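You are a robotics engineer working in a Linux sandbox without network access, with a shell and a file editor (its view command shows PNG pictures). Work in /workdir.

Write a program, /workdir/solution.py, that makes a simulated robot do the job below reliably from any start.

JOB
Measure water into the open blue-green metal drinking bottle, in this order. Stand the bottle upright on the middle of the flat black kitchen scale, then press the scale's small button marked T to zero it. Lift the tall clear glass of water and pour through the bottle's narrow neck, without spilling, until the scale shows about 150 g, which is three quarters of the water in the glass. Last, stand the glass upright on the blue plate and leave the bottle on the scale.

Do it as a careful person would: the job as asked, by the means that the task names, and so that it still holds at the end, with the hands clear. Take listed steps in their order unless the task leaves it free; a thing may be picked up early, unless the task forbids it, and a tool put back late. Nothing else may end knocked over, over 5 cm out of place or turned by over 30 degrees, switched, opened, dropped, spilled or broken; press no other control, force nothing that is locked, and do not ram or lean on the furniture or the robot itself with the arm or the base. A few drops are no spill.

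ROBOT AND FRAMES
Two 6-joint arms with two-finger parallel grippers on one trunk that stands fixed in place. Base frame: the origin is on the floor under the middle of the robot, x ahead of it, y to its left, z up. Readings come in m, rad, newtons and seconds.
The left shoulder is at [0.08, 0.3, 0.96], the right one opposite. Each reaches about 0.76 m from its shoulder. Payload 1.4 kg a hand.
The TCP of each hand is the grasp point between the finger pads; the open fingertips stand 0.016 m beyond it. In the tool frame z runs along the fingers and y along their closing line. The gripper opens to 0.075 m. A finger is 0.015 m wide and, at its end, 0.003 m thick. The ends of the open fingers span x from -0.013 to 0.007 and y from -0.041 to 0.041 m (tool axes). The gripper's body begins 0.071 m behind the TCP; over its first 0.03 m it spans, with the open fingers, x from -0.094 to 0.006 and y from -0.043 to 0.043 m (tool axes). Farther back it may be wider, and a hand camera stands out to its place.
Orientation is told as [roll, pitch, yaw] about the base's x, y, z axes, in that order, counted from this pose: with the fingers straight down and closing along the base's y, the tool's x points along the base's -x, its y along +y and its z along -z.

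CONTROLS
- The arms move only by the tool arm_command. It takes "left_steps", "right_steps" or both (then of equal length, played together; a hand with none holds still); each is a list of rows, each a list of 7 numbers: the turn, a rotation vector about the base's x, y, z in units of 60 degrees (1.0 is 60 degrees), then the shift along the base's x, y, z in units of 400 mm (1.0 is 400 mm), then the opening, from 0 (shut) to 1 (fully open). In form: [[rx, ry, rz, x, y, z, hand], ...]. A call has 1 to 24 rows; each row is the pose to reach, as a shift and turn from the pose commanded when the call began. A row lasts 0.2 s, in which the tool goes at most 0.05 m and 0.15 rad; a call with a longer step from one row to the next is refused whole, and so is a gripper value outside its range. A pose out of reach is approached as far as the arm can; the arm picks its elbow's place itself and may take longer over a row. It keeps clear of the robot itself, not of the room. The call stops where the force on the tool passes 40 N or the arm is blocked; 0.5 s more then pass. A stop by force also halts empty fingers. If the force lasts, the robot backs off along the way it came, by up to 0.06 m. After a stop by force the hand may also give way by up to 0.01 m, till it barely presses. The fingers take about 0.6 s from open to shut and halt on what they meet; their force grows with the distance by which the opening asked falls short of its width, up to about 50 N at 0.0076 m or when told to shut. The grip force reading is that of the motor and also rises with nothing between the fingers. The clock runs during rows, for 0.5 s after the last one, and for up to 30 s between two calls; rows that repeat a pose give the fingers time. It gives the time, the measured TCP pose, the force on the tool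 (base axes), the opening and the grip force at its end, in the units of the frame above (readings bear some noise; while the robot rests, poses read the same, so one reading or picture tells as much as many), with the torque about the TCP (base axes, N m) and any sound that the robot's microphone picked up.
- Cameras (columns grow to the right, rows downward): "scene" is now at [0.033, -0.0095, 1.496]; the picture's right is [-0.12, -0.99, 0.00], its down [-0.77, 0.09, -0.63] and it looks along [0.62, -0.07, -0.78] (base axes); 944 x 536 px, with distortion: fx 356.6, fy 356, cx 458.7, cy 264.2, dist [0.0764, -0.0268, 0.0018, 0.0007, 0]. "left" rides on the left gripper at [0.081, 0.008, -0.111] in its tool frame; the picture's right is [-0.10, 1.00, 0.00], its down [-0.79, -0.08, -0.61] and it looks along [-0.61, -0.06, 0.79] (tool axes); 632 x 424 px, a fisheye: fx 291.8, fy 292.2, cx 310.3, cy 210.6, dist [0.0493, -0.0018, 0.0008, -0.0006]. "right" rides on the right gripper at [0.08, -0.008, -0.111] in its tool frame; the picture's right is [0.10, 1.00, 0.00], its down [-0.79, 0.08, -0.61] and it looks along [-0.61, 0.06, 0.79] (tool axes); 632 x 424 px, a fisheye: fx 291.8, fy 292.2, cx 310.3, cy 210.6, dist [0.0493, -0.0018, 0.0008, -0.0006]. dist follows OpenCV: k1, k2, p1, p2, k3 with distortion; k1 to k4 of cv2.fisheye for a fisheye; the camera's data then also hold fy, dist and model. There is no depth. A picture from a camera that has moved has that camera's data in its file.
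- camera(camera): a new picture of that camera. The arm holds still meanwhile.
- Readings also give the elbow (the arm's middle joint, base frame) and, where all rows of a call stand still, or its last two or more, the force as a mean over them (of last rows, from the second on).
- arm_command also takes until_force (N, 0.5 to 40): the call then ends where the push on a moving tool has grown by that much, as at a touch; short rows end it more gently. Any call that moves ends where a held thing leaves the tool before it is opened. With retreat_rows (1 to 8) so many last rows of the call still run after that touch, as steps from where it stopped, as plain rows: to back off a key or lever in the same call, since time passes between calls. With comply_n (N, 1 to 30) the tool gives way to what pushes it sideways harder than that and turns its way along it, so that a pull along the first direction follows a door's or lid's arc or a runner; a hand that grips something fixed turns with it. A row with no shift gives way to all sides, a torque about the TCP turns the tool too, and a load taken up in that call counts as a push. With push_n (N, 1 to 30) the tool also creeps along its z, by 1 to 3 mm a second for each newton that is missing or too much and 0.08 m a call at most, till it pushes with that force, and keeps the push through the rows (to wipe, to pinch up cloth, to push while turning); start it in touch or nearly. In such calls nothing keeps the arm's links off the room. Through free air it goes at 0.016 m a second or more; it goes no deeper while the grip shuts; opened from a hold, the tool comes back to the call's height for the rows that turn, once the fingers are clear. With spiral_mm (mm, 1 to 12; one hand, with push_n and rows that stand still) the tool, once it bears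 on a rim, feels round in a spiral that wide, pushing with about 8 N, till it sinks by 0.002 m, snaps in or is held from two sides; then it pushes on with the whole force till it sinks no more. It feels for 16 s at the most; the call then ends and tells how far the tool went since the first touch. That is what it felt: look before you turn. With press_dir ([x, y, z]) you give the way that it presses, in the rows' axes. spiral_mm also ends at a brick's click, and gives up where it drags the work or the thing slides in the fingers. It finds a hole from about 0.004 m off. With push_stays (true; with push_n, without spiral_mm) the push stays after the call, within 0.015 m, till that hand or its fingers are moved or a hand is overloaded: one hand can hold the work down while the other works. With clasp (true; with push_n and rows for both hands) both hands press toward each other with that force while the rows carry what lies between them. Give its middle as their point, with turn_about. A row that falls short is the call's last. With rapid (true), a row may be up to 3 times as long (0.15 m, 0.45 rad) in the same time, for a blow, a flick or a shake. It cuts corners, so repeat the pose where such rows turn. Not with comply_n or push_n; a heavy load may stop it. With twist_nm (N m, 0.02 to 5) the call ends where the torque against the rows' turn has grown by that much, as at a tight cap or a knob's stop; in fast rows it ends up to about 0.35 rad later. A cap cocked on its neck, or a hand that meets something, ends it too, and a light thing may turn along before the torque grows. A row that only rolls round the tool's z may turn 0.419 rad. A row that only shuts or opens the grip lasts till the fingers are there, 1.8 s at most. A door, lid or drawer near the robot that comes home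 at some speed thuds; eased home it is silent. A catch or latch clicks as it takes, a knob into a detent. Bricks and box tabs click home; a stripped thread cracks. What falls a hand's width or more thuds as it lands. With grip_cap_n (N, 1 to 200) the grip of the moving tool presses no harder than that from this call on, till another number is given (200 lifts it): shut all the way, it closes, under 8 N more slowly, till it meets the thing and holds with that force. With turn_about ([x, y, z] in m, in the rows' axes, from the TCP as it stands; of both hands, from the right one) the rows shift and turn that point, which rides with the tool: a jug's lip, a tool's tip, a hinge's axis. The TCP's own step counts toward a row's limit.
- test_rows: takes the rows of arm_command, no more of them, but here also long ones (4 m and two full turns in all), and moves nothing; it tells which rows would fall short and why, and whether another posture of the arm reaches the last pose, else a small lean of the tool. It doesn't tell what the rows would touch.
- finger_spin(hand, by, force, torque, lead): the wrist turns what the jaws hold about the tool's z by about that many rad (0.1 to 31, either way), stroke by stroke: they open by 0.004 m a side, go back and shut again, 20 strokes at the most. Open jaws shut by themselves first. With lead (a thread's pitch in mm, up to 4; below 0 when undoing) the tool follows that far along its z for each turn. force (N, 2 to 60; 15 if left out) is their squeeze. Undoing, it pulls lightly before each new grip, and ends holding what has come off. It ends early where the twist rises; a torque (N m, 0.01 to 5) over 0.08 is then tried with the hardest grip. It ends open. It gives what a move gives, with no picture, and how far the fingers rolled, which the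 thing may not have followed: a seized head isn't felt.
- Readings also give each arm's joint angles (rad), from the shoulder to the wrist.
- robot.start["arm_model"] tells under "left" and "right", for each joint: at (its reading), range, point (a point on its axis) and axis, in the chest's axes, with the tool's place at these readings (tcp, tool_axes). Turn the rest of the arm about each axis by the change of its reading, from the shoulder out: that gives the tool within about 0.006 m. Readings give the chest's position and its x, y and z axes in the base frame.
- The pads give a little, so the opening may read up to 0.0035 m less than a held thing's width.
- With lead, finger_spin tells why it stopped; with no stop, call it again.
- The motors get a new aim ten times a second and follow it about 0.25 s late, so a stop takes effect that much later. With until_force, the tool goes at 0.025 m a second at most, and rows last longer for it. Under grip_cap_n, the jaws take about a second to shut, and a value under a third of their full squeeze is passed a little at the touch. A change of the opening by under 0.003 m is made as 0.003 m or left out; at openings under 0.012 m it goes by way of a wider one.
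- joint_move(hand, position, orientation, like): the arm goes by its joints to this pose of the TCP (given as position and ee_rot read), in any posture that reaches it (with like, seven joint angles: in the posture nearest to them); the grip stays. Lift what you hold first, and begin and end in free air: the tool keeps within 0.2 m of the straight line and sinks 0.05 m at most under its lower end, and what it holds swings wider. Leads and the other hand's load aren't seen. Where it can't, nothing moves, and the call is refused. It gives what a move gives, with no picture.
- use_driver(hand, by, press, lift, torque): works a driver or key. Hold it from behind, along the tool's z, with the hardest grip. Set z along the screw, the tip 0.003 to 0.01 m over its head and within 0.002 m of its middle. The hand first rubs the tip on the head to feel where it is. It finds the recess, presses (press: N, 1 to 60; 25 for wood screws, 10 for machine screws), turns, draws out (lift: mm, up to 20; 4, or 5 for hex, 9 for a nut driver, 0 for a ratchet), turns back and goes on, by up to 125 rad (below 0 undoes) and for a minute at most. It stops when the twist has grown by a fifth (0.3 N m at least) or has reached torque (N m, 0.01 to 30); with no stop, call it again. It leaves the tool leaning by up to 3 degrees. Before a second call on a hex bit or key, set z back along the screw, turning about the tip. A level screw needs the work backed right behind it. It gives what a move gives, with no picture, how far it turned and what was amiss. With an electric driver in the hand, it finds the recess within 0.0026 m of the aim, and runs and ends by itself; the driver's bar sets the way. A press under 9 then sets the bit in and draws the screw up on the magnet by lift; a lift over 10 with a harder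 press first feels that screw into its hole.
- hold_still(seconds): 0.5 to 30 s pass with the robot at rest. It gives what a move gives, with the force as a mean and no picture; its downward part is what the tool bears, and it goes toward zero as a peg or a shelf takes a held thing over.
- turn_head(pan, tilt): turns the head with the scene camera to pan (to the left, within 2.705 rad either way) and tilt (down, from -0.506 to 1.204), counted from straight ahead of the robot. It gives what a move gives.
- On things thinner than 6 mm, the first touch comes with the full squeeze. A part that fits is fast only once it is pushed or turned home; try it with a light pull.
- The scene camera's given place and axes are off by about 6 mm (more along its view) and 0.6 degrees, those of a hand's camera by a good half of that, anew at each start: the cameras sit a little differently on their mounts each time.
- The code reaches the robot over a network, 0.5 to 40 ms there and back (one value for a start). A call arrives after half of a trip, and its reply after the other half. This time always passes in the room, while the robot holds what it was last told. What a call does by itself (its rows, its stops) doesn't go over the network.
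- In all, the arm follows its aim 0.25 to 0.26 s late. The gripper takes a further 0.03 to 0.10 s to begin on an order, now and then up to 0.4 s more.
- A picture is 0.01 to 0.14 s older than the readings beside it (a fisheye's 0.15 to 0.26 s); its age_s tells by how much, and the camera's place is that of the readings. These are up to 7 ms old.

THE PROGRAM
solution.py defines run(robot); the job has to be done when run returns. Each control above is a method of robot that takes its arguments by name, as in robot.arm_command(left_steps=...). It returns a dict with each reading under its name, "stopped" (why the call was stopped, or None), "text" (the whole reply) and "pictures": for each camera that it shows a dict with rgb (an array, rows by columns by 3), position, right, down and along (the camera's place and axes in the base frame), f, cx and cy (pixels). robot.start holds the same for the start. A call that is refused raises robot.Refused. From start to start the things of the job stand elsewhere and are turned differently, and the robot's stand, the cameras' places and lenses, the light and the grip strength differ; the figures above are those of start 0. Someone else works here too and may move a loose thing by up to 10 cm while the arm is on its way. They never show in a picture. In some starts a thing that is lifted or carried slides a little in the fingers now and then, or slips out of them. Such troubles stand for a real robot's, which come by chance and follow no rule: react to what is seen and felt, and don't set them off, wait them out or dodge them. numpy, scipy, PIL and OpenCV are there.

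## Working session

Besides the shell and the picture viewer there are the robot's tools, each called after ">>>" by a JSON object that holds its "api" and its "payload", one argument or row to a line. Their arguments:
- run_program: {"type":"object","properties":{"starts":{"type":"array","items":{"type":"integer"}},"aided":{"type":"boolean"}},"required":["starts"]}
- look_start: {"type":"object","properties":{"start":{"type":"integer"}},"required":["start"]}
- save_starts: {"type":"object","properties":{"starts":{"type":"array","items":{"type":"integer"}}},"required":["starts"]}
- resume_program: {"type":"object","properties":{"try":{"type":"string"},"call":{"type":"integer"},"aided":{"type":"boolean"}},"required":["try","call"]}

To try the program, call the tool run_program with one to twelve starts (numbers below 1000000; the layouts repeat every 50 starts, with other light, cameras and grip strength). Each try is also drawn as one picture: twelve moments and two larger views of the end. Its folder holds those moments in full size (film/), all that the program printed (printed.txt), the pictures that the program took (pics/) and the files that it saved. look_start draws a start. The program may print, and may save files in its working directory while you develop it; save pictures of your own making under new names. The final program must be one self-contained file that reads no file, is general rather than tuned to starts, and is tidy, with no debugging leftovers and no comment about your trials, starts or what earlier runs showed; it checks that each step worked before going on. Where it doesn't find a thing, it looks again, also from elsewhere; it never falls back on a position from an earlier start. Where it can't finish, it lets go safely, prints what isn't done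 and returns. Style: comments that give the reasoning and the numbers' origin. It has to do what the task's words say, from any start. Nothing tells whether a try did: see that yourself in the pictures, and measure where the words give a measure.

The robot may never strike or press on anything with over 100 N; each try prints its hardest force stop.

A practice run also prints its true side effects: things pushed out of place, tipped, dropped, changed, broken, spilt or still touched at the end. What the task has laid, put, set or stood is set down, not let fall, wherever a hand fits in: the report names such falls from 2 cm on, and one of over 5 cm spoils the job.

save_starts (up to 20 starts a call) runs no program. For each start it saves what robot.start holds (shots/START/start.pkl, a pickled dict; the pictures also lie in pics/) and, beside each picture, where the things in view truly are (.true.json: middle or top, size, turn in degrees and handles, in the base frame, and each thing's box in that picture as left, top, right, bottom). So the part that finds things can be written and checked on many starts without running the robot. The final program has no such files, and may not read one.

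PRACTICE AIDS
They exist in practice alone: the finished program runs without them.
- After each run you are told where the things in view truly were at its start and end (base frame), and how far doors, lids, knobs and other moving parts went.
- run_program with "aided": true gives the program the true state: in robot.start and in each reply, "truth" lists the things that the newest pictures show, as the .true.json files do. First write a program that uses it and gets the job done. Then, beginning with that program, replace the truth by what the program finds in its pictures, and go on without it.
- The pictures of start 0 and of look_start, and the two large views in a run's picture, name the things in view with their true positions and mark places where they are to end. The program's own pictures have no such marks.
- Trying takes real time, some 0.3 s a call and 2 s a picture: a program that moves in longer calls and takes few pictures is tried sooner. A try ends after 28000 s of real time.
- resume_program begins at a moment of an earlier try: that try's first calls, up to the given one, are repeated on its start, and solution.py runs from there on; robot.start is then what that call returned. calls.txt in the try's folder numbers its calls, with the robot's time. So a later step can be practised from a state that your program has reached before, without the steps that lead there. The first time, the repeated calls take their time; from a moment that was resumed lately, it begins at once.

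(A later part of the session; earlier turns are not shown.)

```bash
cd /workdir && cat src/d_arm.py
```

```text
# ---------------------------------------------------------------- the arms

# Balls (x, y, z, radius in the tool frame) round the camera, its bracket, the gripper and the wrist.
HAND = np.array([(0.088, 0, -0.117, 0.024), (0.04, 0, -0.12, 0.025), (-0.044, 0, -0.115, 0.045),
                 (-0.044, 0, -0.18, 0.04), (-0.08, 0.03, -0.085, 0.018), (-0.08, -0.03, -0.085, 0.018),
                 (-0.01, 0.035, -0.08, 0.018), (-0.01, -0.035, -0.08, 0.018)])
FREE, CAREFUL = 0.2, 0.08  # top speeds in m/s; turns go at three times as many rad/s


def crowding(tool, things):
    """A cost that rises as the hand comes within 2 cm of the worktop or of the things."""
    balls = tool.point(HAND[:, :3])
    gaps = [balls[:, 2] - COUNTER]
    for thing in things:
        offset = balls - thing.p
        gaps.append(np.hypot(np.maximum(np.hypot(*offset[:, :2].T) - thing.radius, 0),
                             np.maximum(offset[:, 2] - thing.height, 0)))
    return float((np.maximum(1 - (np.array(gaps) - HAND[:, 3]).min(1) / 0.02, 0) ** 2).sum())


class Arm:
    """One arm, its camera, and what it holds."""

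    def __init__(self, robot, side):
        self.robot, self.side, self.sign = robot, side, 1 if side == 'left' else -1
        self.readings = robot.start
        self.shoulder = np.array([0.06, 0.3 * self.sign, 0.96])  # where the first joint's axis is level with the second
        self.jaws = 1.0
        self.parked = False
        self.error = np.zeros(6)  # true less read pose, as shift and turn in the arm's upright plane
        self.mount = None  # the camera's pose in the tool frame
        self.load, self.hold, self.width = None, None, 0  # the held thing, its pose in the tool frame, the opening

    def reading(self, name):
        return np.array(self.readings[f'{self.side}_{name}'])

    def read_pose(self):
        return Pose(self.reading('position'),
                    Rotation.from_euler('xyz', self.reading('ee_rot')).as_matrix() @ np.diag([-1, 1, -1]))

    def plane(self):
        return turn(self.reading('joint angles')[0] * UP)

    def pose(self):
        pose = self.read_pose()
        pose.nudge(np.r_[self.plane() @ self.error[:3], self.plane() @ self.error[3:], []])
        return pose

    def learn(self, true):
        read, back = self.read_pose(), self.plane().T
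        self.error = np.r_[back @ (true.p - read.p), back @ unturn(true.R @ read.R.T)]

    def toward(self, point):
        return bearing(point - self.shoulder)

    def strain(self, tool):
        """A cost that rises as the arm nears its limits and soars where a pose is out of reach.

        Lengths and limits are those of the arm model: shoulder, elbow and first wrist joint bend in
        one upright plane, and that plane holds the wrist's centre.
        """
        upper, fore, link = 0.264, 0.252, 0.074
        wrist = tool.point([-0.044, 0, -0.167]) - self.shoulder
        ahead = heading(bearing(wrist))
        slope = np.arctan2(tool.R[2, 2], tool.R[:, 2] @ ahead)
        x, z = wrist @ ahead - 0.02 - link * np.cos(slope), wrist[2] - link * np.sin(slope)
        span = np.hypot(x, z)
        elbow = np.arccos(np.clip((span ** 2 + fore ** 2 - upper ** 2) / (2 * span * fore), -1, 1))
        bend = (np.arctan2(z, x) - elbow - slope) / DEG
        nearness = [(span - 0.49) / 0.02, (0.13 - span) / 0.04, (0.11 - wrist @ ahead) / 0.05,
                    (bend - 85) / 17, (-57 - bend) / 17]  # each is 1 at a limit
        return float((np.maximum(nearness, 0) ** 2).sum())

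    def step(self, shift=np.zeros(3), spin=np.zeros(3), speed=CAREFUL, rest=0):
        """Change the commanded pose by this much, easing in and out."""
        seconds = np.pi / 2 * max(size(shift), size(spin) / 3) / speed
        count = int(np.clip(np.ceil(seconds / 0.2), 1, 24 - rest))
        shares = list((1 - np.cos(np.pi * np.arange(1, count + 1) / count)) / 2) + [1] * rest
        rows = [[*map(float, share * np.r_[spin / (60 * DEG), shift / 0.4]), self.jaws] for share in shares]
        self.readings = self.robot.arm_command(**{self.side + '_steps': rows})
        self.parked = False
        if self.load and self.reading('opening') < self.width - 0.004:
            name, self.load = self.load.name, None
            raise Trouble(f'the {name} slipped out of the fingers')
        if self.load:
            self.load.become(self.pose() * self.hold)
        if self.readings['stopped']:
            raise Trouble(self.readings['stopped'])

    def miss(self, target):
        pose = self.pose()
        return target.p - pose.p, unturn(target.R @ pose.R.T)

    def go(self, target, within=0.01, speed=CAREFUL, stride=0.3):
        """Bring the tool to the target. The soft joints fall short, so what is missing is asked for again."""
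        tries = 0
        while tries < 7:
            shift, spin = self.miss(target)
            # Friction holds the arm over a centimetre up and down, so height gets more leeway.
            if size(shift * [1, 1, 0.6]) < within and size(spin) < max(5 * within, 0.8 * DEG):
                return True
            share = min(1, stride / max(size(shift), size(spin) / 3))
            tries += 1 if share == 1 else 0.3
            self.step(share * shift, share * spin, speed)
        return False

    def sink(self, target, pace, patience):
        """Go down over the target till something bears the tool. Tells how far above the target that is.

        The force reading is mostly friction, so touch is told by the tool no longer following. Friction
        alone also holds it for a few steps, so a halt well above the target has to last twice as long.
        """
        halted = 0
        for _ in range(30):
            (shift, spin), before = self.miss(target), self.pose().p[2]
            steer = halted < 2  # what is in touch is not to be dragged
            self.step(steer * shift * [1, 1, 0] - pace * UP, steer * spin)
            halted = halted + 1 if before - self.pose().p[2] < pace / 3 else 0
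            gap = self.pose().p[2] - target.p[2]
            self.dbg = getattr(self, 'dbg', [])[-9:] + [round(gap * 1000)]  #DBG
            if halted >= patience * (1 if gap < 2 * pace else 2):
                print(' sank', self.dbg)  #DBG
                return gap
        raise Trouble('the hand met nothing on its way down')

    def grip(self, jaws):
        self.jaws = jaws
        self.step(rest=4)

    def park(self):
        """Beside the shoulder, short of the worktop and out of the head camera's view."""
        self.go(Pose(self.shoulder * [1, 1, 0] + [0.19, 0.1 * self.sign, COUNTER + 0.17],
                     attitude(0.45 * self.sign, 25 * DEG)), 0.03, FREE)
        self.parked = True

    def back_off(self):
        """Draw the fingers straight back, clear of what stands between them, as far as the arm allows."""
        pose = self.pose()
        ways = [pose.shifted(back * (0.2 * UP - heading(bearing(pose.R[:, 2])))) for back in (0.12, 0.09, 0.06)]
        self.go(next((way for way in ways if self.strain(way) < 1), ways[-1]), 0.012, CAREFUL, 0.05)

    def calibrate(self):
        """The camera sits a few millimetres off its stated place; the fingers in its picture tell how."""
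        picture = self.robot.camera(camera=self.side)['pictures'][self.side]
        stated = self.read_pose().inverse() * camera_pose(picture)
        fingers, trials = Fingers(self.reading('opening')), []
        for offset in grid(0.003, 0.003, 0.003):
            for depth in (-0.005, 0, 0.005):
                view = View(picture, Pose(offset + depth * UP), stated) if not trials else copy.copy(trials[0][1])
                view.become(Pose(offset + depth * UP))
                trials.append((fit([(view, fingers)], {view: [0.004] * 3 + [0.005] * 3}, (6, 4, 3, 2))[0], view))
        share, view = max(trials, key=lambda trial: trial[0])
        self.mount = view.lens if share > 0.6 else stated
        print(self.side, 'mount', round(share, 2), view.p * 1000, unturn(view.R) / DEG)  #DBG
        return share > 0.6

    def look(self):
        """A picture from the hand at rest, with the gripper masked out."""
        time.sleep(0.25)  # a picture is up to that much older than the readings
        view = View(self.robot.camera(camera=self.side)['pictures'][self.side], self.pose(), self.mount)
        edge = Fingers(self.reading('opening')).outline(None)[0][1][0]
        for side in (-1, 1):
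            view.hide(view.point(edge[side * edge[:, 1] >= 0]))
        view.hide(view.point([(x, y, z) for x, z in ((0.008, -0.045), (-0.03, -0.1)) for y in (-0.06, 0, 0.06)]))
        return view
```

```bash
cd /workdir && cat src/f_job.py
```

```text
# ---------------------------------------------------------------- the job

GRAMS = 150
HEAD_POSES = ((0, 0.8), (0.35, 0.9), (-0.35, 0.9), (0, 0.6), (0, 1.05))
WORKTOP = np.array([0.6, 0, COUNTER]), (0.32, 0.55)  # middle and half sizes of what the arms can reach
PITCH = 8 * DEG  # nearly level for reach, yet steep enough to keep the hand's camera off the worktop
CLEARANCE = 0.03  # under what is carried: more than the arm's error and sag, and little to fall
FLOW = 9.3 / DEG  # grams that leave the glass for each rad of tilt, between 65 and 85 degrees


class Job:
    def __init__(self, robot):
        self.robot = robot
        self.left, self.right = Arm(robot, 'left'), Arm(robot, 'right')
        self.scale, self.plate, self.bottle, self.glass = self.things = Scale(), Plate(), Bottle(), Glass()
        self.bases = {self.bottle: self.scale, self.glass: self.plate}
        self.head_mount = None
        self.home = None  # where the load was taken from
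        self.zeroed, self.grams = False, 0
        self.extra_height = 0  # of the lip over the mouth

    # ------------------------------------------------------------ seeing

    def scene(self):
        return View(self.robot.camera(camera='scene')['pictures']['scene'], None, self.head_mount or Pose())

    def survey(self):
        """Find all four things afresh, if need be with the head turned other ways."""
        missing = list(self.things)
        for pan, tilt in HEAD_POSES:
            self.robot.turn_head(pan=pan, tilt=tilt)
            view, seen = self.scene(), []
            for thing in list(missing):
                base = self.bases.get(thing)
                on_base = base and base not in missing and thing.locate(view, base.point(base.seat), (0.07, 0.07))
                if on_base or thing.locate(view, *WORKTOP):
                    missing.remove(thing)
                    seen.append(thing)
            if seen and not self.head_mount:  # the things' known sizes correct the camera's stated height and tilt
                stated = view.lens
                slack = {thing: [0.05, 0.05] + thing.slack[2:] for thing in seen}
                fit([(view, thing) for thing in seen], {view: [0.006] * 3 + [0.01] * 3, **slack}, (4, 3, 2, 2))
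                self.head_mount = stated.inverse() * view.lens
            note('survey', view, seen, [t.dbg for t in self.things])  #DBG
            if not missing:
                break
        if (pan, tilt) != HEAD_POSES[0]:
            self.robot.turn_head(pan=HEAD_POSES[0][0], tilt=HEAD_POSES[0][1])
        if missing:
            raise Trouble(f'the {missing[0].name} is not to be seen standing')

    def follow(self, thing):
        """See with the head whether a thing is still 'there', was 'moved' (it is then followed) or is 'hidden'."""
        view = self.scene()
        share, twin = thing.search(view, thing.p, (0.13, 0.13))
        note('follow', view, [twin], thing.dbg)  #DBG
        if size(twin.p - thing.p) < 0.012 and share > 0.3:  # a hand may cover half of it
            return 'there'
        if share < thing.least:
            return 'hidden'
        thing.become(twin)
        return 'moved'

    def expect(self, thing):
        if self.follow(thing) == 'moved':
            raise Trouble(f'the {thing.name} was moved')

    def sight(self, arm, thing, others=(), span=12):
        """Learn from the hand's camera where the hand is beside a thing; the others steady the fit."""
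        view, others = arm.look(), copy.deepcopy(list(others))
        if arm.load is self.glass and self.glass.tilt < 50 * DEG:
            self.check_grip(view)
        view.aim([thing], span)
        slack = {view: [0.012] * 3 + [0.03] * 3, **{other: other.slack for other in others}}
        shares = fit([(view, each) for each in [thing] + others], slack, (12, 10, 7, 5, 3, 2, 2))
        if shares[0] < thing.least:  #DBG
            note('LOST', view, [thing] + others, shares, arm)  #DBG
        if shares[0] < thing.least:
            raise Trouble(f'the {arm.side} hand does not see the {thing.name} where it should be')
        arm.learn(view)
        note('sight', view, [thing] + others, shares, arm)  #DBG

    def check_grip(self, view):
        """Follow the glass where it has slid in the fingers."""
        arm = self.right
        self.glass.become(view * arm.hold)
        slide = self.glass.slide(view)
        print(' slide', self.glass.dbg, end=' ')  #DBG
        if abs(slide) > 0.002:
            arm.hold = arm.hold * Pose(slide * UP)
        # Lower down, the rim would be too near the fingers to keep them off the bottle.
        if arm.hold.inverse().p[2] > self.glass.grip_height + 0.007:
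            raise Trouble('the glass slid in the fingers')

    def weigh(self):
        """The grams on the display, as the left hand sees them."""
        for _ in range(3):
            view = self.left.look()
            grams = read_display(view, self.scale)
            note('weigh', view, [self.scale], [-1 if grams is None else grams], self.right if self.right.load else None, True)  #DBG
            if grams is not None:
                return grams
        raise Trouble('the display cannot be read')

    # ------------------------------------------------------------ taking and setting down

    def pick(self, arm, thing):
        """Take a standing thing from the side and lift it clear."""
        def stand_off(yaw, back):
            return Pose(thing.p + (thing.grip_height + 0.2 * back) * UP - back * heading(yaw), attitude(yaw, PITCH))

        def cost(yaw):
            poses = [stand_off(yaw, back) for back in (0, 0.06, 0.12)]
            return abs(yaw - straight) + sum(arm.strain(pose) + crowding(pose, others) for pose in poses)

        others = [other for other in self.things if other is not thing]
        straight = arm.toward(thing.p)
        yaw = min(straight + np.arange(-75, 76, 15) * DEG, key=cost)
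        print('pick', thing.name, 'yaw off', round((yaw - straight) / DEG), 'cost', round(cost(yaw), 2))  #DBG
        # The first halt is far enough off to spare a thing that was meanwhile moved toward the hand.
        arm.jaws = 1.0
        arm.go(stand_off(yaw, 0.16 if arm.strain(stand_off(yaw, 0.16)) < 1 else 0.12), 0.012, FREE)
        self.expect(thing)
        landmarks = [self.bottle] if thing is self.glass else []
        self.sight(arm, thing, landmarks, 60)
        for back in (0.115, 0.075, 0.04, 0):
            arm.go(stand_off(yaw, back), 0.003)
            if back > 0.1:
                self.expect(thing)
            self.sight(arm, thing, landmarks, 16)
        arm.go(stand_off(yaw, 0), 0.002)
        arm.grip(0.0)
        if abs(arm.reading('opening') - 2 * thing.radius) > 0.005:
            raise Trouble(f'the fingers missed the {thing.name}')
        # The pads centre it between them.
        self.home = Pose(thing.p, turn(yaw * UP))
        hold = arm.pose().inverse() * self.home
        axis = unit(hold.R[:, 2] * [1, 0, 1])
        arm.hold = Pose(hold.p * [1, 0, 1], np.array([np.cross(Y, axis), Y, axis]).T)
        arm.load, arm.width = thing, arm.reading('opening')
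        note('held', arm.look(), [thing], [], arm)  #DBG
        # Short strides let the soft joints take up the weight before the foot can drag.
        self.carry(arm, self.home.shifted(CLEARANCE * UP), 0.008, 0.02)

    def carry(self, arm, pose, within=0.005, stride=0.08):
        """Bring the load to a pose."""
        ok = arm.go(pose * arm.hold.inverse(), within, CAREFUL, stride)
        if not ok: print(' short', arm.miss(pose * arm.hold.inverse())[0] * 1000, arm.miss(pose * arm.hold.inverse())[1] / DEG)  #DBG
        return ok

    def let_go(self, arm, place):
        """Lower the load till it stands at the place, and only then open."""
        arm.sink(place * arm.hold.inverse(), 0.006, 4)
        arm.load = None
        arm.grip(1.0)

    def stand(self, arm, near, far):
        """Stand the load on its base. From near to far of the right shoulder, its place shifts 2 cm that way."""
        def place():
            seat = base.point(base.seat)
            short = 0.02 * ramp(size((seat - self.right.shoulder)[:2]), near, far)
            return Pose(seat - short * heading(self.right.toward(seat)), turn(arm.toward(seat) * UP))

        base = self.bases[arm.load]
        self.follow(base)
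        for _ in range(3):
            over = place().shifted(CLEARANCE * UP)
            if arm.load.p[2] < over.p[2] - 0.005:  # rise before crossing the base's edge
                self.carry(arm, Pose(arm.load.p * [1, 1, 0] + over.p[2] * UP, turn(bearing(arm.load.R[:, 0]) * UP)), 0.008)
            self.carry(arm, over)
            note('over', arm.look(), [arm.load, base], [], arm)  #DBG
            if self.follow(base) == 'there':
                if size((arm.load.p - place().p)[:2]) > 0.015:
                    raise Trouble(f'the {base.name} is out of reach')
                return self.let_go(arm, place())
        raise Trouble(f'the {base.name} is not to be seen under the hand')

    def clear(self):
        """Put back what a hand still holds and take both hands out of the way."""
        for arm in (self.right, self.left):
            if arm.load:
                with contextlib.suppress(Trouble):
                    self.carry(arm, self.home.shifted(CLEARANCE * UP))
                    self.let_go(arm, self.home)
            if arm.load:  # the way back is barred: stand it where it is
                with contextlib.suppress(Trouble):
                    self.let_go(arm, Pose(arm.load.p * [1, 1, 0] + COUNTER * UP, self.home.R))
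            if not arm.parked and not arm.load:
                with contextlib.suppress(Trouble):
                    if arm.jaws < 1:
                        arm.grip(1.0)
                    arm.back_off()
                    arm.park()

    # ------------------------------------------------------------ the scale

    def press_button(self):
        """Press T with the tips of the shut left fingers."""
        arm, tip = self.left, np.array([0.002, 0, 0.016])
        button = self.scale.point(self.scale.button)

        def over(R, height):
            return Pose(button + height * UP - R @ tip, R)

        def cost(choice):
            yaw, down, roll = choice
            pose = over(attitude(straight + yaw, down, roll), 0)
            return (abs(yaw) + abs(down - 55 * DEG) + 0.2 * abs(roll) + arm.strain(pose.shifted(0.02 * UP))
                    + 2 * crowding(pose, [self.bottle, self.glass]))

        straight = arm.toward(button)
        yaw, down, roll = choice = min(itertools.product(np.array([-20, 0, 20]) * DEG, np.arange(25, 66, 10) * DEG,
                                                         np.arange(-90, 91, 45) * DEG), key=cost)
        print('press', np.array(choice) / DEG, round(cost(choice), 2))  #DBG
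        R, back = attitude(straight + yaw, down, roll), -heading(straight + yaw)
        arm.jaws = 0.0
        arm.go(over(R, 0.07).shifted(0.07 * back), 0.015, FREE)
        self.expect(self.scale)
        for height, span in ((0.06, 40), (0.03, 12), (0.018, 8)):
            arm.go(over(R, height), 0.003)
            self.sight(arm, self.scale, [self.bottle], span)
        arm.sink(over(R, 0), 0.004, 4)
        arm.go(over(R, 0.05), 0.01)
        arm.go(over(R, 0.09).shifted(0.08 * back), 0.02, FREE)

    def watch(self):
        """Hold the left camera where it reads the display, with the fingers well under the pouring hand."""
        arm = self.left
        line = arm.toward(self.bottle.p)
        lens = self.bottle.p * [1, 1, 0] + (COUNTER + 0.19) * UP - 0.265 * heading(line + 8 * DEG)
        # Rolled on its side, the camera's wide angle runs upright and it looks 37 degrees left of the fingers.
        R = attitude(line - 30 * DEG, 18 * DEG, -90 * DEG)
        target = Pose(lens - R @ arm.mount.p, R)
        print('watch', round(arm.strain(target), 2))  #DBG
        arm.jaws = 0.0
        arm.go(target, 0.01, FREE)
        self.sight(arm, self.bottle, [self.scale], 40)

    def zero(self):
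        self.press_button()
        self.watch()
        if self.weigh() > 1:
            raise Trouble('the scale did not go to zero')
        self.zeroed = True

    # ------------------------------------------------------------ pouring

    def pour_pose(self, yaw, spin, tilt):
        """The glass's pose at a tilt to the left. Its lip comes over the mouth by 56 degrees, before water runs.

        The hand is swung round the glass's axis by spin, which lifts the lower finger's root off the
        bottle; without that the lip has to stay higher. The lip stops short of the mouth's middle by about
        what the stream is thrown forward.
        """
        R = turn(yaw * UP) @ turn(-tilt * X) @ turn(spin * UP)
        far, late = ramp(tilt, 56 * DEG, 25 * DEG), ramp(tilt, 62 * DEG, 80 * DEG)
        height = 0.027 - 0.006 * spin / (25 * DEG) - 0.003 * late + 0.005 * far + self.extra_height
        lip = (self.bottle.point((self.bottle.height + height) * UP) - 0.06 * far * heading(yaw)
               - (0.004 + 0.002 * late + 0.08 * far) * heading(yaw + 90 * DEG))
        return Pose(lip - R @ (self.glass.radius * heading(90 * DEG - spin) + self.glass.height * UP), R)

    def pour(self):
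        """Bring the glass to the bottle, pour, and set it upright again beside the bottle."""
        arm = self.right

        def cost(choice):
            tools = [self.pour_pose(straight + choice[0], choice[1], tilt * DEG) * arm.hold.inverse() for tilt in (25, 56, 82)]
            return abs(choice[0]) + 2 * (25 * DEG - choice[1]) + sum(map(arm.strain, tools))

        self.expect(self.bottle)
        straight = arm.toward(self.bottle.p)
        swing, spin = choice = min(itertools.product(np.arange(-10, 21, 5) * DEG, np.arange(0, 26, 5) * DEG), key=cost)
        print('pour', np.array(choice) / DEG, round(cost(choice), 2))  #DBG
        pose = functools.partial(self.pour_pose, straight + swing, spin)
        beside = pose(0)
        self.carry(arm, Pose(beside.p * [1, 1, 0] + (COUNTER + CLEARANCE) * UP, beside.R), 0.01)
        self.sight(arm, self.bottle, [self.scale], 60)
        full, before = self.glass.shape[0], self.grams
        # Water runs once its level surface reaches the lip.
        onset = np.arctan((self.glass.height - full) / self.glass.bore) if not before else 64 * DEG + before / FLOW
        try:
            for tilt in (20 * DEG, 42 * DEG):
                self.carry(arm, pose(tilt), 0.006)
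                self.sight(arm, self.bottle, [self.scale], 16)
            for _ in range(4):
                self.carry(arm, pose(57 * DEG), 0.003)
                self.sight(arm, self.bottle, [self.scale], 8)
                if size(arm.miss(pose(57 * DEG) * arm.hold.inverse())[0]) < 0.004:
                    break
            else:
                raise Trouble('the lip does not come to rest over the mouth')
            self.tip(pose, onset)
        finally:
            for tilt in (55, 30, 0):
                if arm.load and self.glass.tilt > tilt * DEG:
                    self.carry(arm, pose(tilt * DEG), 0.012, 0.15)
        self.grams = self.weigh()  # with the glass away, nothing but the water weighs
        self.glass.shape[0] = full - (self.grams - before) * 1e-6 / (np.pi * self.glass.bore ** 2)
        self.extra_height += 0.004  # if that is too little, the glass may have weighed on the bottle

    def tip(self, pose, onset):
        """Tilt on in small steps till the display shows the amount."""
        arm, tilt, grams = self.right, 57 * DEG, self.grams
        while grams < GRAMS - 3:
            # Stream and display lag by some 30 g, so the last third is poured step by step with a wait.
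            if tilt < onset - 3 * DEG:
                tilt += 3 * DEG
            else:
                tilt += min(2 * DEG, 0.9 * (GRAMS - grams) / FLOW)
            if tilt > 90 * DEG or (tilt - onset) * FLOW > grams - self.grams + 80:
                raise Trouble('the scale does not show the water that should have run')
            arm.step(*arm.miss(pose(tilt) * arm.hold.inverse()))
            print(f' tilt {tilt / DEG:.1f}/{self.glass.tilt / DEG:.1f}', end=' ')  #DBG
            grams = self.weigh()
            if grams > GRAMS - 60 and tilt > onset - 3 * DEG:
                self.sight(arm, self.bottle, [self.scale], 6)
                for _ in range(6):
                    time.sleep(0.3)
                    last, grams = grams, self.weigh()
                    if grams - last < 3:
                        break

    # ------------------------------------------------------------ the steps in their order

    def prepare(self):
        """Take both hands up and back, where they neither hide nor threaten anything."""
        for arm in (self.left, self.right):
            pose = arm.pose()
            arm.go(Pose([0.25, pose.p[1], COUNTER + 0.15], pose.R), 0.04, FREE)
            arm.park()
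            arm.calibrate()

    def undone(self):
        steps = (('stand the bottle on the scale', self.scale.bears(self.bottle, 0.03)),
                 ('zero the scale', self.zeroed),
                 (f'pour {GRAMS} g', self.grams >= GRAMS - 5),
                 ('stand the glass on the blue plate', self.plate.bears(self.glass, 0.045)))
        return [step for step, done in steps if not done]

    def work(self):
        """Do the next steps, up to where a hand has set something down."""
        if not self.scale.bears(self.bottle, 0.03):
            self.pick(self.left, self.bottle)
            return self.stand(self.left, 0.66, 0.72)  # the pouring arm has to reach high over it
        if not self.zeroed:
            self.zero()
        elif self.grams < GRAMS - 5:
            self.watch()
            self.grams = self.weigh()
        self.pick(self.right, self.glass)
        for _ in range(3):
            if self.grams < GRAMS - 5:
                self.pour()
        self.stand(self.right, 0.68, 0.74)


def run(robot):
    job = Job(robot)
    job.prepare()
    for _ in range(12):
        try:
            job.survey()
            if not job.undone():
                return print(f'Done: the scale shows {job.grams} g.')
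            job.work()
        except (Trouble, robot.Refused) as trouble:
            print(f'Trouble: {trouble}.')
        job.clear()
    print('Not done:', ', '.join(job.undone()))
```

```bash
cd /workdir && cat src/c_display.py src/z_dev.py build.py dev/lib.py dev/calls.py dev/kin.py dev/show.py; ls runs; nproc; free -g
```

```text
# ---------------------------------------------------------------- the scale's display

# The display's type: 10 columns to a digit, in cells of 1.2 x 1.45 mm.
TYPE = """\
    ++         +        ++        ++          ++    +++++++     ++     ++++  ++    ++++      ++++
  ######    ####+    +######+  +######+     +###   ########   ######+ +########  +######+  +######
 ##+  ##+  #####+   +##+  ### +##+  ###     ####   ##+       ###  +#+       ###  ##+  +##  ##+  ###
 ##   +##  +  ##+    +    +##       +##    ##+##   ##        ##            +##   ##   +## +##   +##   ########
 ##   +##     ##+         ##+      +##    ##  ##   ######+  +##+###+       ##    +##++##  +##   +##  ###  +###
+##   +##     ##+       +###     ####    ##   ##  +###+#### +#######+     ##+     #####+   ###++###  ##+   ###
+##   +##     ##+      ###+        +##+ +#+   ##        +## +##   +##    +##     ##+  ###   #######  ##    ###
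+##   +##     ##      ###           +## #########+       ## +##   +##    ##+    ###   +##+      +## +##    ##+
 ##   ##+     ##     ##+      ###   ### +++++###+ +##   ###  ##   ###   +##     ###   +##+ #+   ##+  ##+  +##+
 #######   ######## #########  #######+      +##  +#######   +######    ###     +#######+  #######   +#######+
  +###+   +######## +#######+   +###+        +#+    +###+     +###+     +#+       +####     +###+      +++ ##+
                                                                                                      +    ##+
                                                                                                     ########
                                                                                                       +##+"""


@functools.cache
def numeral(grams):
    """The ink of a reading, centred on 56 x 21 mm at two pixels to the mm."""
    ink = np.array([[' +#'.index(c) for c in row.ljust(111)] for row in TYPE.splitlines()], np.float32)
    digits = [ink[:, 10 * int(digit):][:, :10] for digit in str(grams)]
    line = np.hstack(digits + [0 * ink[:, :5], ink[:, 100:]])
    wide, high = np.array([2.4, 2.9]) * (0.928 if grams > 99 else 1)  # three digits are shrunk to fit
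    place = np.array([[wide, 0, 56 - wide * (line.shape[1] - 1) / 2], [0, high, 21 - high * 6.5]])
    return cv2.GaussianBlur(cv2.warpAffine(line, place, (113, 43)), (0, 0), 0.8)


class Display(Pose):
    def outline(self, eye):
        return [('light', polygon(CORNERS * [0.0125, 0.0304, 0], 0.002))]


def read_display(view, scale):
    """The grams that the scale shows, or None where they cannot be made out."""
    display = Display(scale.point(scale.display), scale.R)
    view.aim([display], 20)
    if fit([(view, display)], {display: [0.005] * 3 + [0.05] * 3}, (8, 5, 3, 2, 2))[0] < 0.6:
        return None
    x, y = np.mgrid[23:-24:-1, 58:-59:-1] * 0.0005
    grey = sample(view.rgb.mean(2), view.project(display.point(np.stack([x + 0.0004, y, 0 * x], -1))))
    ink = 1 - grey / cv2.GaussianBlur(cv2.dilate(grey, np.ones((11, 11))), (0, 0), 3)  # shadows divide out
    scores = [cv2.matchTemplate(ink, numeral(grams), cv2.TM_CCOEFF_NORMED).max() for grams in range(300)]
    read_display.dbg = np.sort(scores)[::-1][:2]  #DBG
    return int(np.argmax(scores)) if max(scores) > 0.8 else None




# ================================================================ development only
import pickle, traceback, os, time
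np.set_printoptions(precision=1, suppress=True, linewidth=200)
NOTES, CALLS, T0 = [], [], time.time()
NAMES = {'bottle': 'drinking bottle', 'glass': 'tall glass', 'scale': 'kitchen scale', 'blue plate': 'side plate'}
def _pack(r):
    r = dict(r)
    if r.get('pictures'):
        r['pictures'] = {k: {**p, 'rgb': cv2.imencode('.png', p['rgb'], [cv2.IMWRITE_PNG_COMPRESSION, 1])[1]} for k, p in r['pictures'].items()}
    return r
def _unpack(r):
    r = dict(r)
    if r.get('pictures'):
        r['pictures'] = {k: {**p, 'rgb': cv2.imdecode(p['rgb'], 1)} for k, p in r['pictures'].items()}
    return r
def true_foot(thing, call=-1):
    c = [t for t in (CALLS[call][2].get('truth') or []) if t['name'] == NAMES.get(getattr(thing, 'name', ''))]
    if not c: return None
    t = min(c, key=lambda t: size(np.array(t['centre']) - thing.p))
    return np.array(t['centre']), t.get('tilt')
def note(tag, view, things, shares, arm=None, brief=False):
    k = max(i for i, c in enumerate(CALLS) if c[0] == 'camera')
    NOTES.append(dict(tag=tag, call=k, cam=CALLS[k][1]['camera'], carrier=(view.p.copy(), view.R.copy()), mount=(view.mount.p, view.mount.R),
                      things=[(type(t).__name__, t.p.copy(), t.R.copy(), t.shape.copy()) for t in things],
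                      hold=(arm.hold.p, arm.hold.R) if arm is not None and arm.hold is not None else None))
    o = f'{len(NOTES) - 1} c{k} {tag} ' + str([s if isinstance(s, list) else round(float(s), 2) for s in shares]).replace(' ', '')
    if arm is not None and not brief: o += f' err{arm.error[:3] * 1000}{arm.error[3:] / DEG}'
    if arm is not None and arm.load:
        arm.load.become(arm.pose() * arm.hold)
        things = [t for t in things if t is not arm.load][:0 if brief else 1] + [arm.load]
    for t in things:
        tr = true_foot(t, k)
        if tr: o += f' {t.name[:2]}{(t.point(t.height / 2 * UP) - tr[0]) * 1000}' + (f't{t.tilt / DEG:.1f}/{tr[1]}' if tr[1] or t.tilt > .005 else '')
    print(o.replace('[ ', '[').replace('  ', ' ').replace('  ', ' '))
class Recorder:
    def __init__(self, robot, old=None, upto=0):
        self.robot, self.old, self.upto = robot, old, upto
        self.Refused = robot.Refused if robot else KeyError
        self.start = _unpack(old[0][2]) if old else robot.start
        CALLS.append(('start', {}, _pack(self.start)))
    def __getattr__(self, name):
        def call(**kw):
            k = len(CALLS)
            if k <= self.upto:
                assert self.old[k][0] == name, (k, self.old[k][0], name)
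                CALLS.append(self.old[k]); return _unpack(self.old[k][2])
            t0 = time.time(); r = getattr(self.robot, name)(**kw); r['wall'] = time.time() - t0
            CALLS.append((name, kw, _pack(r)))
            if r.get('stopped'): print(f'c{k} STOPPED', r['stopped'])
            return r
        return call
_run = run
def run(robot):
    old, upto = None, 0
    if REPLAY: old, upto = pickle.load(open(f'/workdir/runs/{REPLAY[0]}/log.pkl', 'rb'))['calls'], REPLAY[1]
    try: _run(Recorder(robot, old, upto))
    except SystemExit: pass
    except Exception: print(traceback.format_exc()[-700:])
    finally:
        pickle.dump(dict(calls=CALLS, notes=NOTES), open('log.pkl', 'wb')); print('calls', len(CALLS), 'wall', round(sum(c[2].get('wall', 0) for c in CALLS)), 'began', time.strftime('%H:%M:%S', time.gmtime(T0)), 'ended', time.strftime('%H:%M:%S', time.gmtime()))
import glob,sys
src=''.join(open(f).read() for f in sorted(glob.glob('/workdir/src/[a-y]_*.py')))
if sys.argv[1:]==['final']:
    src=''.join(l for l in src.splitlines(True) if '#DBG' not in l)
else:
    src+=''.join(open(f).read() for f in sorted(glob.glob('/workdir/src/z*.py')))+f"REPLAY = {(sys.argv[1],int(sys.argv[2])) if sys.argv[1:] else None}\n"
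open('/workdir/solution.py','w').write(src);compile(src,'s','exec');print(len(src.splitlines()),'lines')
import glob,pickle,json,sys,time
for f in sorted(glob.glob('/workdir/src/[a-y]_*.py')): exec(compile(open(f).read(),f,'exec'))
sys.path.insert(0,'/workdir/dev')
from mont import mont
np.set_printoptions(precision=3,suppress=True,linewidth=200)
def draw(view,things,scale=2,crop=None,text=''):
    im=cv2.resize((np.clip(view.rgb/255,0,1)**.8*255).astype(np.uint8)[...,::-1],None,fx=scale,fy=scale,interpolation=cv2.INTER_CUBIC);A=[]
    for th in things:
        for _,kind,_,_,uv,m in view.trace(th):
            off,w=view.edges(kind,uv,m,2);A.append(uv)
            for p,o,x in zip(uv,off,w):
                cv2.circle(im,tuple((((p+.5)*scale-.5)*4).round().astype(int)),4,(0,255,0) if x>0 and abs(o)<1.2 else(0,0,255),-1,cv2.LINE_AA,2)
    if crop:
        A=np.concatenate(A) if A else np.zeros((1,2));c=((A.min(0)+A.max(0))/2*scale).astype(int);w,h=crop
        x=int(np.clip(c[0]-w//2,0,im.shape[1]-w));y=int(np.clip(c[1]-h//2,0,im.shape[0]-h));im=im[y:y+h,x:x+w].copy()
    cv2.putText(im,text,(5,im.shape[0]-8),0,.6,(0,255,255),1)
    return im
import sys;sys.path.insert(0,'/workdir/dev')
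from show import *
def dump(L,a,b,side='right',name='tall glass'):
    for k in range(a,min(b,len(L['calls']))):
        n,kw,r=L['calls'][k]
        if side+'_steps' not in kw: print(k,n,kw.get('camera',''));continue
        row=np.array(kw[side+'_steps'][-1]);T=[t for t in r.get('truth',[]) if t['name']==name]
        print(k,r['clock'],'n',len(kw[side+'_steps']),'d',np.round(row[3:6]*400).astype(int),np.round(row[:3]*60,1),'p',np.round(np.array(r[side+'_position'])*1000).astype(int),'q',np.round(r[side+'_joint angles'],2)[[0,1,3,4,5,6]],'F',np.round(r[side+'_contact_force']).astype(int),r[side+'_opening'],(T[0]['centre'],T[0].get('tilt')) if T else '',(r['stopped'] or '')[15:60])
if __name__=='__main__': dump(load(sys.argv[1]),int(sys.argv[2]),int(sys.argv[3]),*sys.argv[4:])
import numpy as np, pickle
from scipy.spatial.transform import Rotation as Rot
R0=np.diag([-1.,1,-1])
def rv(v): return Rot.from_rotvec(v).as_matrix()
def logr(R): return Rot.from_matrix(R).as_rotvec()
def att(yaw,down,roll=0):
    return Rot.from_euler('ZYX',[yaw,down,roll]).as_matrix()@np.array([[0,0,1.],[0,1,0],[-1,0,0]])
class Kin:
    def __init__(s,m,chest):
        s.q0=np.array(m['at']);s.rng=np.array(m['range']);s.pt=np.array(m['point'])+chest;s.ax=np.array(m['axis'])
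        s.tcp=np.array(m['tcp'])+chest;s.R=np.array(m['tool_axes']).T
    def fk(s,q):
        R=np.eye(3);t=np.zeros(3);P=[];A=[]
        for i in range(7):
            P.append(R@s.pt[i]+t);A.append(R@s.ax[i])
            Ri=rv(s.ax[i]*(q[i]-s.q0[i]));t=t+R@(s.pt[i]-Ri@s.pt[i]);R=R@Ri
        return R@s.tcp+t,R@s.R,np.array(P),np.array(A)
    def ik(s,p,R,q=None):
        q=(s.q0 if q is None else q).copy()
        for it in range(60):
            pp,RR,P,A=s.fk(q)
            e=np.r_[p-pp,0.3*logr(R@RR.T)]
            if np.linalg.norm(e)<1e-4:break
            J=np.vstack([np.cross(A,pp-P).T,0.3*A.T])
            d=J.T@np.linalg.solve(J@J.T+1e-4*np.eye(6),e)
            d*=min(1,0.4/np.abs(d).max())
            q=np.clip(q+d,s.rng[:,0],s.rng[:,1])
        m=np.minimum(q-s.rng[:,0],s.rng[:,1]-q);m[2]=9
        return q,np.linalg.norm(e),m
if __name__=='__main__':
    st=pickle.load(open('shots/0/start.pkl','rb'))
    K={h:Kin(st['arm_model'][h],np.array(st['chest position'])) for h in('left','right')}
    k=K['right']
    np.set_printoptions(precision=2,suppress=True,linewidth=200)
    print(np.linalg.norm(k.pt[3]-k.pt[1]),np.linalg.norm(k.pt[4]-k.pt[3]),k.pt[5]-k.pt[4],k.tcp-k.pt[4])
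    for z in (0.99,1.05,1.10,1.15):
      print('z',z)
      for dn in (0,10,20,30,45,60,75):
        ok=[r for r in np.arange(0.15,0.82,0.01) if (lambda o:o[1]<1e-3 and o[2].min()>0.05)(k.ik(np.array([0.06+r,-0.3,z]),att(0,np.radians(dn))))]
        print(dn,np.round([min(ok),max(ok)],2))
import sys;sys.path.insert(0,'/workdir/dev')
from lib import *
import os
def rundir(n):
    n=str(n).split('s');return glob.glob(f'/workdir/runs/{int(n[0]):03d}_start'+(n[1] if n[1:] else '*'))[0]
def load(n): return pickle.load(open(rundir(n)+'/log.pkl','rb'))
def pic(L,k):
    p=L['calls'][k][2]['pictures'][L['calls'][k][1]['camera']];return {**p,'rgb':cv2.imdecode(p['rgb'],1)}
def noted(L,i):
    n=L['notes'][i];v=View(pic(L,n['call']),Pose(*n['carrier']),Pose(*n['mount']));T=[]
    for c,p,R,s in n['things']: t=globals()[c](p,R);t.shape=s;T.append(t)
    return v,T
if __name__=='__main__':
    cols,scale=int(sys.argv[1]),float(sys.argv[2]);o=[];cache={}
    for a in sys.argv[3:]:   # run:note[r]
        r,i=a.split(':');L=cache.setdefault(r,None) or load(r);cache[r]=L;raw=i.endswith('r');i=int(i.rstrip('r'))
        v,T=noted(L,i);tx=f"{a} {L['notes'][i]['tag']}"
        if v.fisheye: o.append(draw(v,[] if raw else T,1,None,tx))
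        else:
            im=draw(v,[] if raw else T,2);c=(v.project(np.mean([t.p for t in T],0)+[0,0,.06])*2).astype(int)
            x=int(np.clip(c[0]-316,0,im.shape[1]-632));y=int(np.clip(c[1]-212,0,im.shape[0]-424));im=im[y:y+424,x:x+632].copy();cv2.putText(im,tx,(5,415),0,.6,(0,255,255),1);o.append(im)
    mont(o,cols,scale=scale)
003_start0
004_start0
005_start0
006_start0
007_start0
008_start1
009_start1
010_start1
011_start0
011_start2
2
               total        used        free      shared  buff/cache   available
Mem:               3           0           3           0           0           3
Swap:              0           0           0
```

```bash
cd /workdir && ls runs/011_start0 runs/011_start0/film; cat runs/011_start0/printed.txt | cut -c1-220 | head -80; sed -n 1,12p runs/011_start0/calls.txt | cut -c1-250
```

```text
runs/011_start0:
calls.txt
film
film.png
log.pkl
pics
printed.txt
solution.py

runs/011_start0/film:
00_0s.png
01_49s.png
02_97s.png
03_159s.png
04_269s.png
05_332s.png
06_438s.png
07_505s.png
08_592s.png
09_624s.png
10_679s.png
11_722s.png
left mount 0.98 [-0.1 -2.1  3. ] [-0.1 -0.1  0.1]
right mount 0.98 [-2.7  4.3 -0.3] [ 0.  -0.2 -0. ]
0 c10 survey [[0.99,0.15],[0.92,0.17],[0.92,0.47],[0.91,0.38]] bl[-0.6 5.7 0. ] bo[-3.9 5.1 0.5] gl[-3.4 5.4 0. ]
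pick bottle yaw off 0 cost 0.0
1 c12 follow [0.98,0.51] bo[-3.8 5. 0.5]
2 c13 sight [0.97] err[ 2.1 2.9 -15. ][-0.6 4.2 1.3] bo[-3.9 5.1 0.5]
3 c15 follow [0.94,0.2] bo[-3.9 5.1 0.5]
4 c16 sight [1.0] err[ 3. 3.5 -17.3][-0.7 4.1 2. ] bo[-3.9 5.1 0.5]
5 c18 sight [1.0] err[ 2.8 3.8 -17.8][-0.9 3.7 2.6] bo[-3.9 5.1 0.5]
6 c20 sight [0.81] err[ 1.9 3.9 -18.4][-1.2 3.3 2.8] bo[-3.9 5.1 0.5]
7 c22 sight [0.65] err[ 1.8 7.3 -14.1][-1.8 2.2 4.3] bo[-3.9 5.1 0.5]
8 c25 held [] err[ 1.8 7.3 -14.1][-1.8 2.2 4.3] bo[-3.9 5.2 -0.5]
9 c29 follow [1.0,0.42] sc[-2.7 5.4 0. ]
10 c34 over [] err[ 1.8 7.3 -14.1][-1.8 2.2 4.3] sc[-2.8 5.5 0. ] bo[-6.2 1.5 2. ]t0.2/2
11 c35 follow [0.81,0.34] sc[-2.7 5.6 0. ]
 sank [29, 22, 14, 4, 3, 3, 2, 2]
12 c51 survey [[0.93,0.35],[0.96,0.19],[0.98],[0.84,0.23]] bl[-0.7 5.6 0. ] bo[-1.5 6.1 0.5] gl[-3.5 5.5 0. ]
press [ 0. 45.  0.] 0.17
13 c54 follow [0.62,0.31] sc[-2.7 5.6 0. ]
14 c59 sight [0.8,0.75] err[ 1.1 20.5 -15.8][2.6 3. 1.1] sc[-2.6 5.4 0. ] bo[-3.9 6.4 0.5]
15 c61 LOST [0.25,0.33] err[ 1.1 20.5 -15.8][2.6 3. 1.1] sc[-2.6 5.4 0. ] bo[-10.5 7.7 0.5]
Trouble: the left hand does not see the scale where it should be.
16 c69 survey [[0.93,0.33],[0.96,0.19],[1.0],[0.87,0.25]] bl[-0.8 5.6 0. ] bo[-1.9 6. 0.5] gl[-3.4 5.4 0. ]
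press [ 0. 45.  0.] 0.17
17 c72 follow [0.7,0.37] sc[-2.8 5.6 0. ]
18 c74 sight [0.77,0.68] err[ 1.9 18.8 -28.2][4.7 4.2 1.1] sc[-2.6 5.4 0. ] bo[-3.5 6. 0.5]
19 c78 LOST [0.31,0.45] err[ 1.9 18.8 -28.2][4.7 4.2 1.1] sc[-2.6 5.4 0. ] bo[11.3 16.5 0.5]
Trouble: the left hand does not see the scale where it should be.
20 c86 survey [[0.93,0.35],[1.0,0.17],[0.98],[0.87,0.25]] bl[-0.2 5.6 0. ] bo[-1.6 6.1 0.5] gl[-3.3 5.4 0. ]
press [ 0. 45.  0.] 0.17
21 c89 follow [0.75,0.34] sc[-2.8 5.6 0. ]
22 c94 sight [0.74,0.78] err[ 5.1 13.7 -13.7][2.7 3.1 0.8] sc[-2.7 5.4 0. ] bo[-3.4 6.2 0.5]
23 c96 sight [0.7,0.57] err[ 4.3 14. -12.5][2.7 3. 0.9] sc[-2.7 5.4 0. ] bo[-4.7 6.1 0.5]
24 c98 sight [0.64,0.53] err[ 2. 13.1 -13.5][2.7 3. 0.6] sc[-2.7 5.4 0. ] bo[-2.5 5.6 0.5]
 sank [3, 2, 2, 11, 5, 2, 2, 1, 1, 0]
watch 0.0
25 c111 sight [0.97,0.81] err[5.5 8.6 -9.7][-0. 4.3 -1.2] bo[-1.6 6.1 0.5] sc[-1.1 6.7 0. ]
26 c112 weigh [0.0] sc[-2.7 5.4 0. ]
pick glass yaw off 0 cost 0.2
27 c114 follow [0.89,0.28] gl[-3.4 5.4 0. ]
28 c115 sight [0.92,0.89] err[ 2.5 1.5 -13.3][1.9 2.2 0.1] gl[-3.3 5.4 0. ] bo[-4.8 6.2 0.5]
29 c117 follow [0.87,0.39] gl[-3.5 5.4 0. ]
30 c118 sight [1.0,0.87] err[ 7.4 1.7 -12.4][1.8 2.4 0.1] gl[-3.3 5.4 0. ] bo[-0.4 7.3 0.5]
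31 c120 sight [0.95,0.87] err[ 7.4 1.8 -11.5][1.7 2.5 0.2] gl[-3.3 5.4 0. ] bo[-0.1 7.3 0.5]
32 c122 sight [0.79,0.9] err[ 4.4 2.7 -11.9][1.7 2.5 0.3] gl[-3.3 5.4 0. ] bo[-3.4 7.1 0.5]
33 c124 sight [0.82,0.87] err[ 4.2 5.3 -11.4][1.6 2.6 0.8] gl[-3.3 5.4 0. ] bo[-5. 7.9 0.5]
34 c127 held [] err[ 4.2 5.3 -11.4][1.6 2.6 0.8] gl[-3.5 6.1 -0. ]
35 c133 follow [0.97] bo[-1.1 6. 0.5]
pour [0. 0.] 5.4
 slide (0.92, np.float64(0.0)) 36 c136 sight [0.77,0.18] err[ 5.4 4.3 -15.5][1.8 3.7 -0.2] bo[-1.6 6.1 0.5] gl[-2.8 5.6 -0.3]t2.1/2
c138 STOPPED stopped in row 6 (right hand): the arm was blocked; the commanded pose is now the measured one
c140 STOPPED stopped in row 4 (right hand): the arm was blocked; the commanded pose is now the measured one
Trouble: stopped in row 4 (right hand): the arm was blocked; the commanded pose is now the measured one.
 sank [27, 26, 23, 16, 11, 8, 8, 8, 8, 8]
37 c166 survey [[0.93,0.34],[0.94,0.15],[1.0],[0.81,0.28]] bl[-0.6 5.8 0. ] bo[-2. 6. 0.5] gl[-3. 5.1 0. ]
watch 0.0
38 c170 sight [0.98,0.81] err[ 5.7 9.2 -11. ][0.2 4.5 -0.7] bo[-2. 6. 0.5] sc[-1.8 6.8 0. ]
39 c171 weigh [0.0] sc[-2.7 5.4 0. ]
pick glass yaw off 0 cost 0.2
40 c173 follow [0.86,0.39] gl[-3. 5.1 0. ]
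41 c174 sight [0.93,0.88] err[ 8.4 1.6 -13.7][1.8 2.2 -0.4] gl[-3. 5.1 0. ] bo[2. 5.2 0.5]
42 c176 follow [0.86,0.54] gl[-3. 5.1 0. ]
43 c177 sight [0.94,0.88] err[ 7.5 2.6 -12.6][1.8 2.4 0.7] gl[-3. 5.1 0. ] bo[-0.8 6.6 0.5]
44 c179 sight [0.96,0.89] err[ 7.3 2.8 -12.1][1.8 2.5 0.7] gl[-3. 5.1 0. ] bo[-1.6 6.7 0.5]
45 c181 sight [0.86,0.88] err[ 4.9 3.5 -12.1][1.7 2.4 0.8] gl[-3. 5.1 0. ] bo[-4. 6.8 0.5]
46 c183 sight [0.65,0.79] err[ 3.1 2.1 -12.7][1.9 2.3 0.2] gl[-3. 5.1 0. ] bo[-4.7 4.8 0.5]
47 c188 held [] err[ 3.1 2.1 -12.7][1.9 2.3 0.2] gl[-3. 5. -0.]
48 c194 follow [0.97] bo[-1.2 6. 0.5]
pour [0. 0.] 5.31
 slide (0.92, np.float64(-1.0)) 49 c197 sight [0.81,0.22] err[ 5.5 3.9 -16.2][1.9 3.6 -0.2] bo[-2. 6. 0.5] gl[-2.8 6.1 0.7]t1.9/2
c200 STOPPED stopped in row 2 (right hand): the arm was blocked; the commanded pose is now the measured one
c201 STOPPED stopped in row 12 (right hand): the arm was blocked; the commanded pose is now the measured one
Trouble: stopped in row 12 (right hand): the arm was blocked; the commanded pose is now the measured one.
 sank [25, 23, 15, 11, 5, 0, 0, 0, 0, 0]
50 c228 survey [[0.93,0.33],[0.9,0.19],[0.98,0.48],[0.87,0.39]] bl[0.1 6.6 0. ] bo[-1.3 6.1 0.5] gl[-3.6 5.8 0. ]
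watch 0.0
51 c232 sight [0.97,0.82] err[ 6.6 9.1 -10.8][0.3 4.6 -0.4] bo[-1.3 6.1 0.5] sc[-1. 6.9 0. ]
52 c233 weigh [0.0] sc[-2.7 5.4 0. ]
pick glass yaw off 0 cost 0.2
53 c235 follow [0.87,0.45] gl[-3.5 5.7 0. ]
1 2.0 s arm_command
2 4.9 s arm_command
3 6.5 s arm_command
4 6.5 s camera
5 8.7 s arm_command
6 11.7 s arm_command
7 13.0 s arm_command
8 13.0 s camera
9 14.2 s turn_head
10 14.2 s camera
11 18.4 s arm_command
12 18.4 s camera
```

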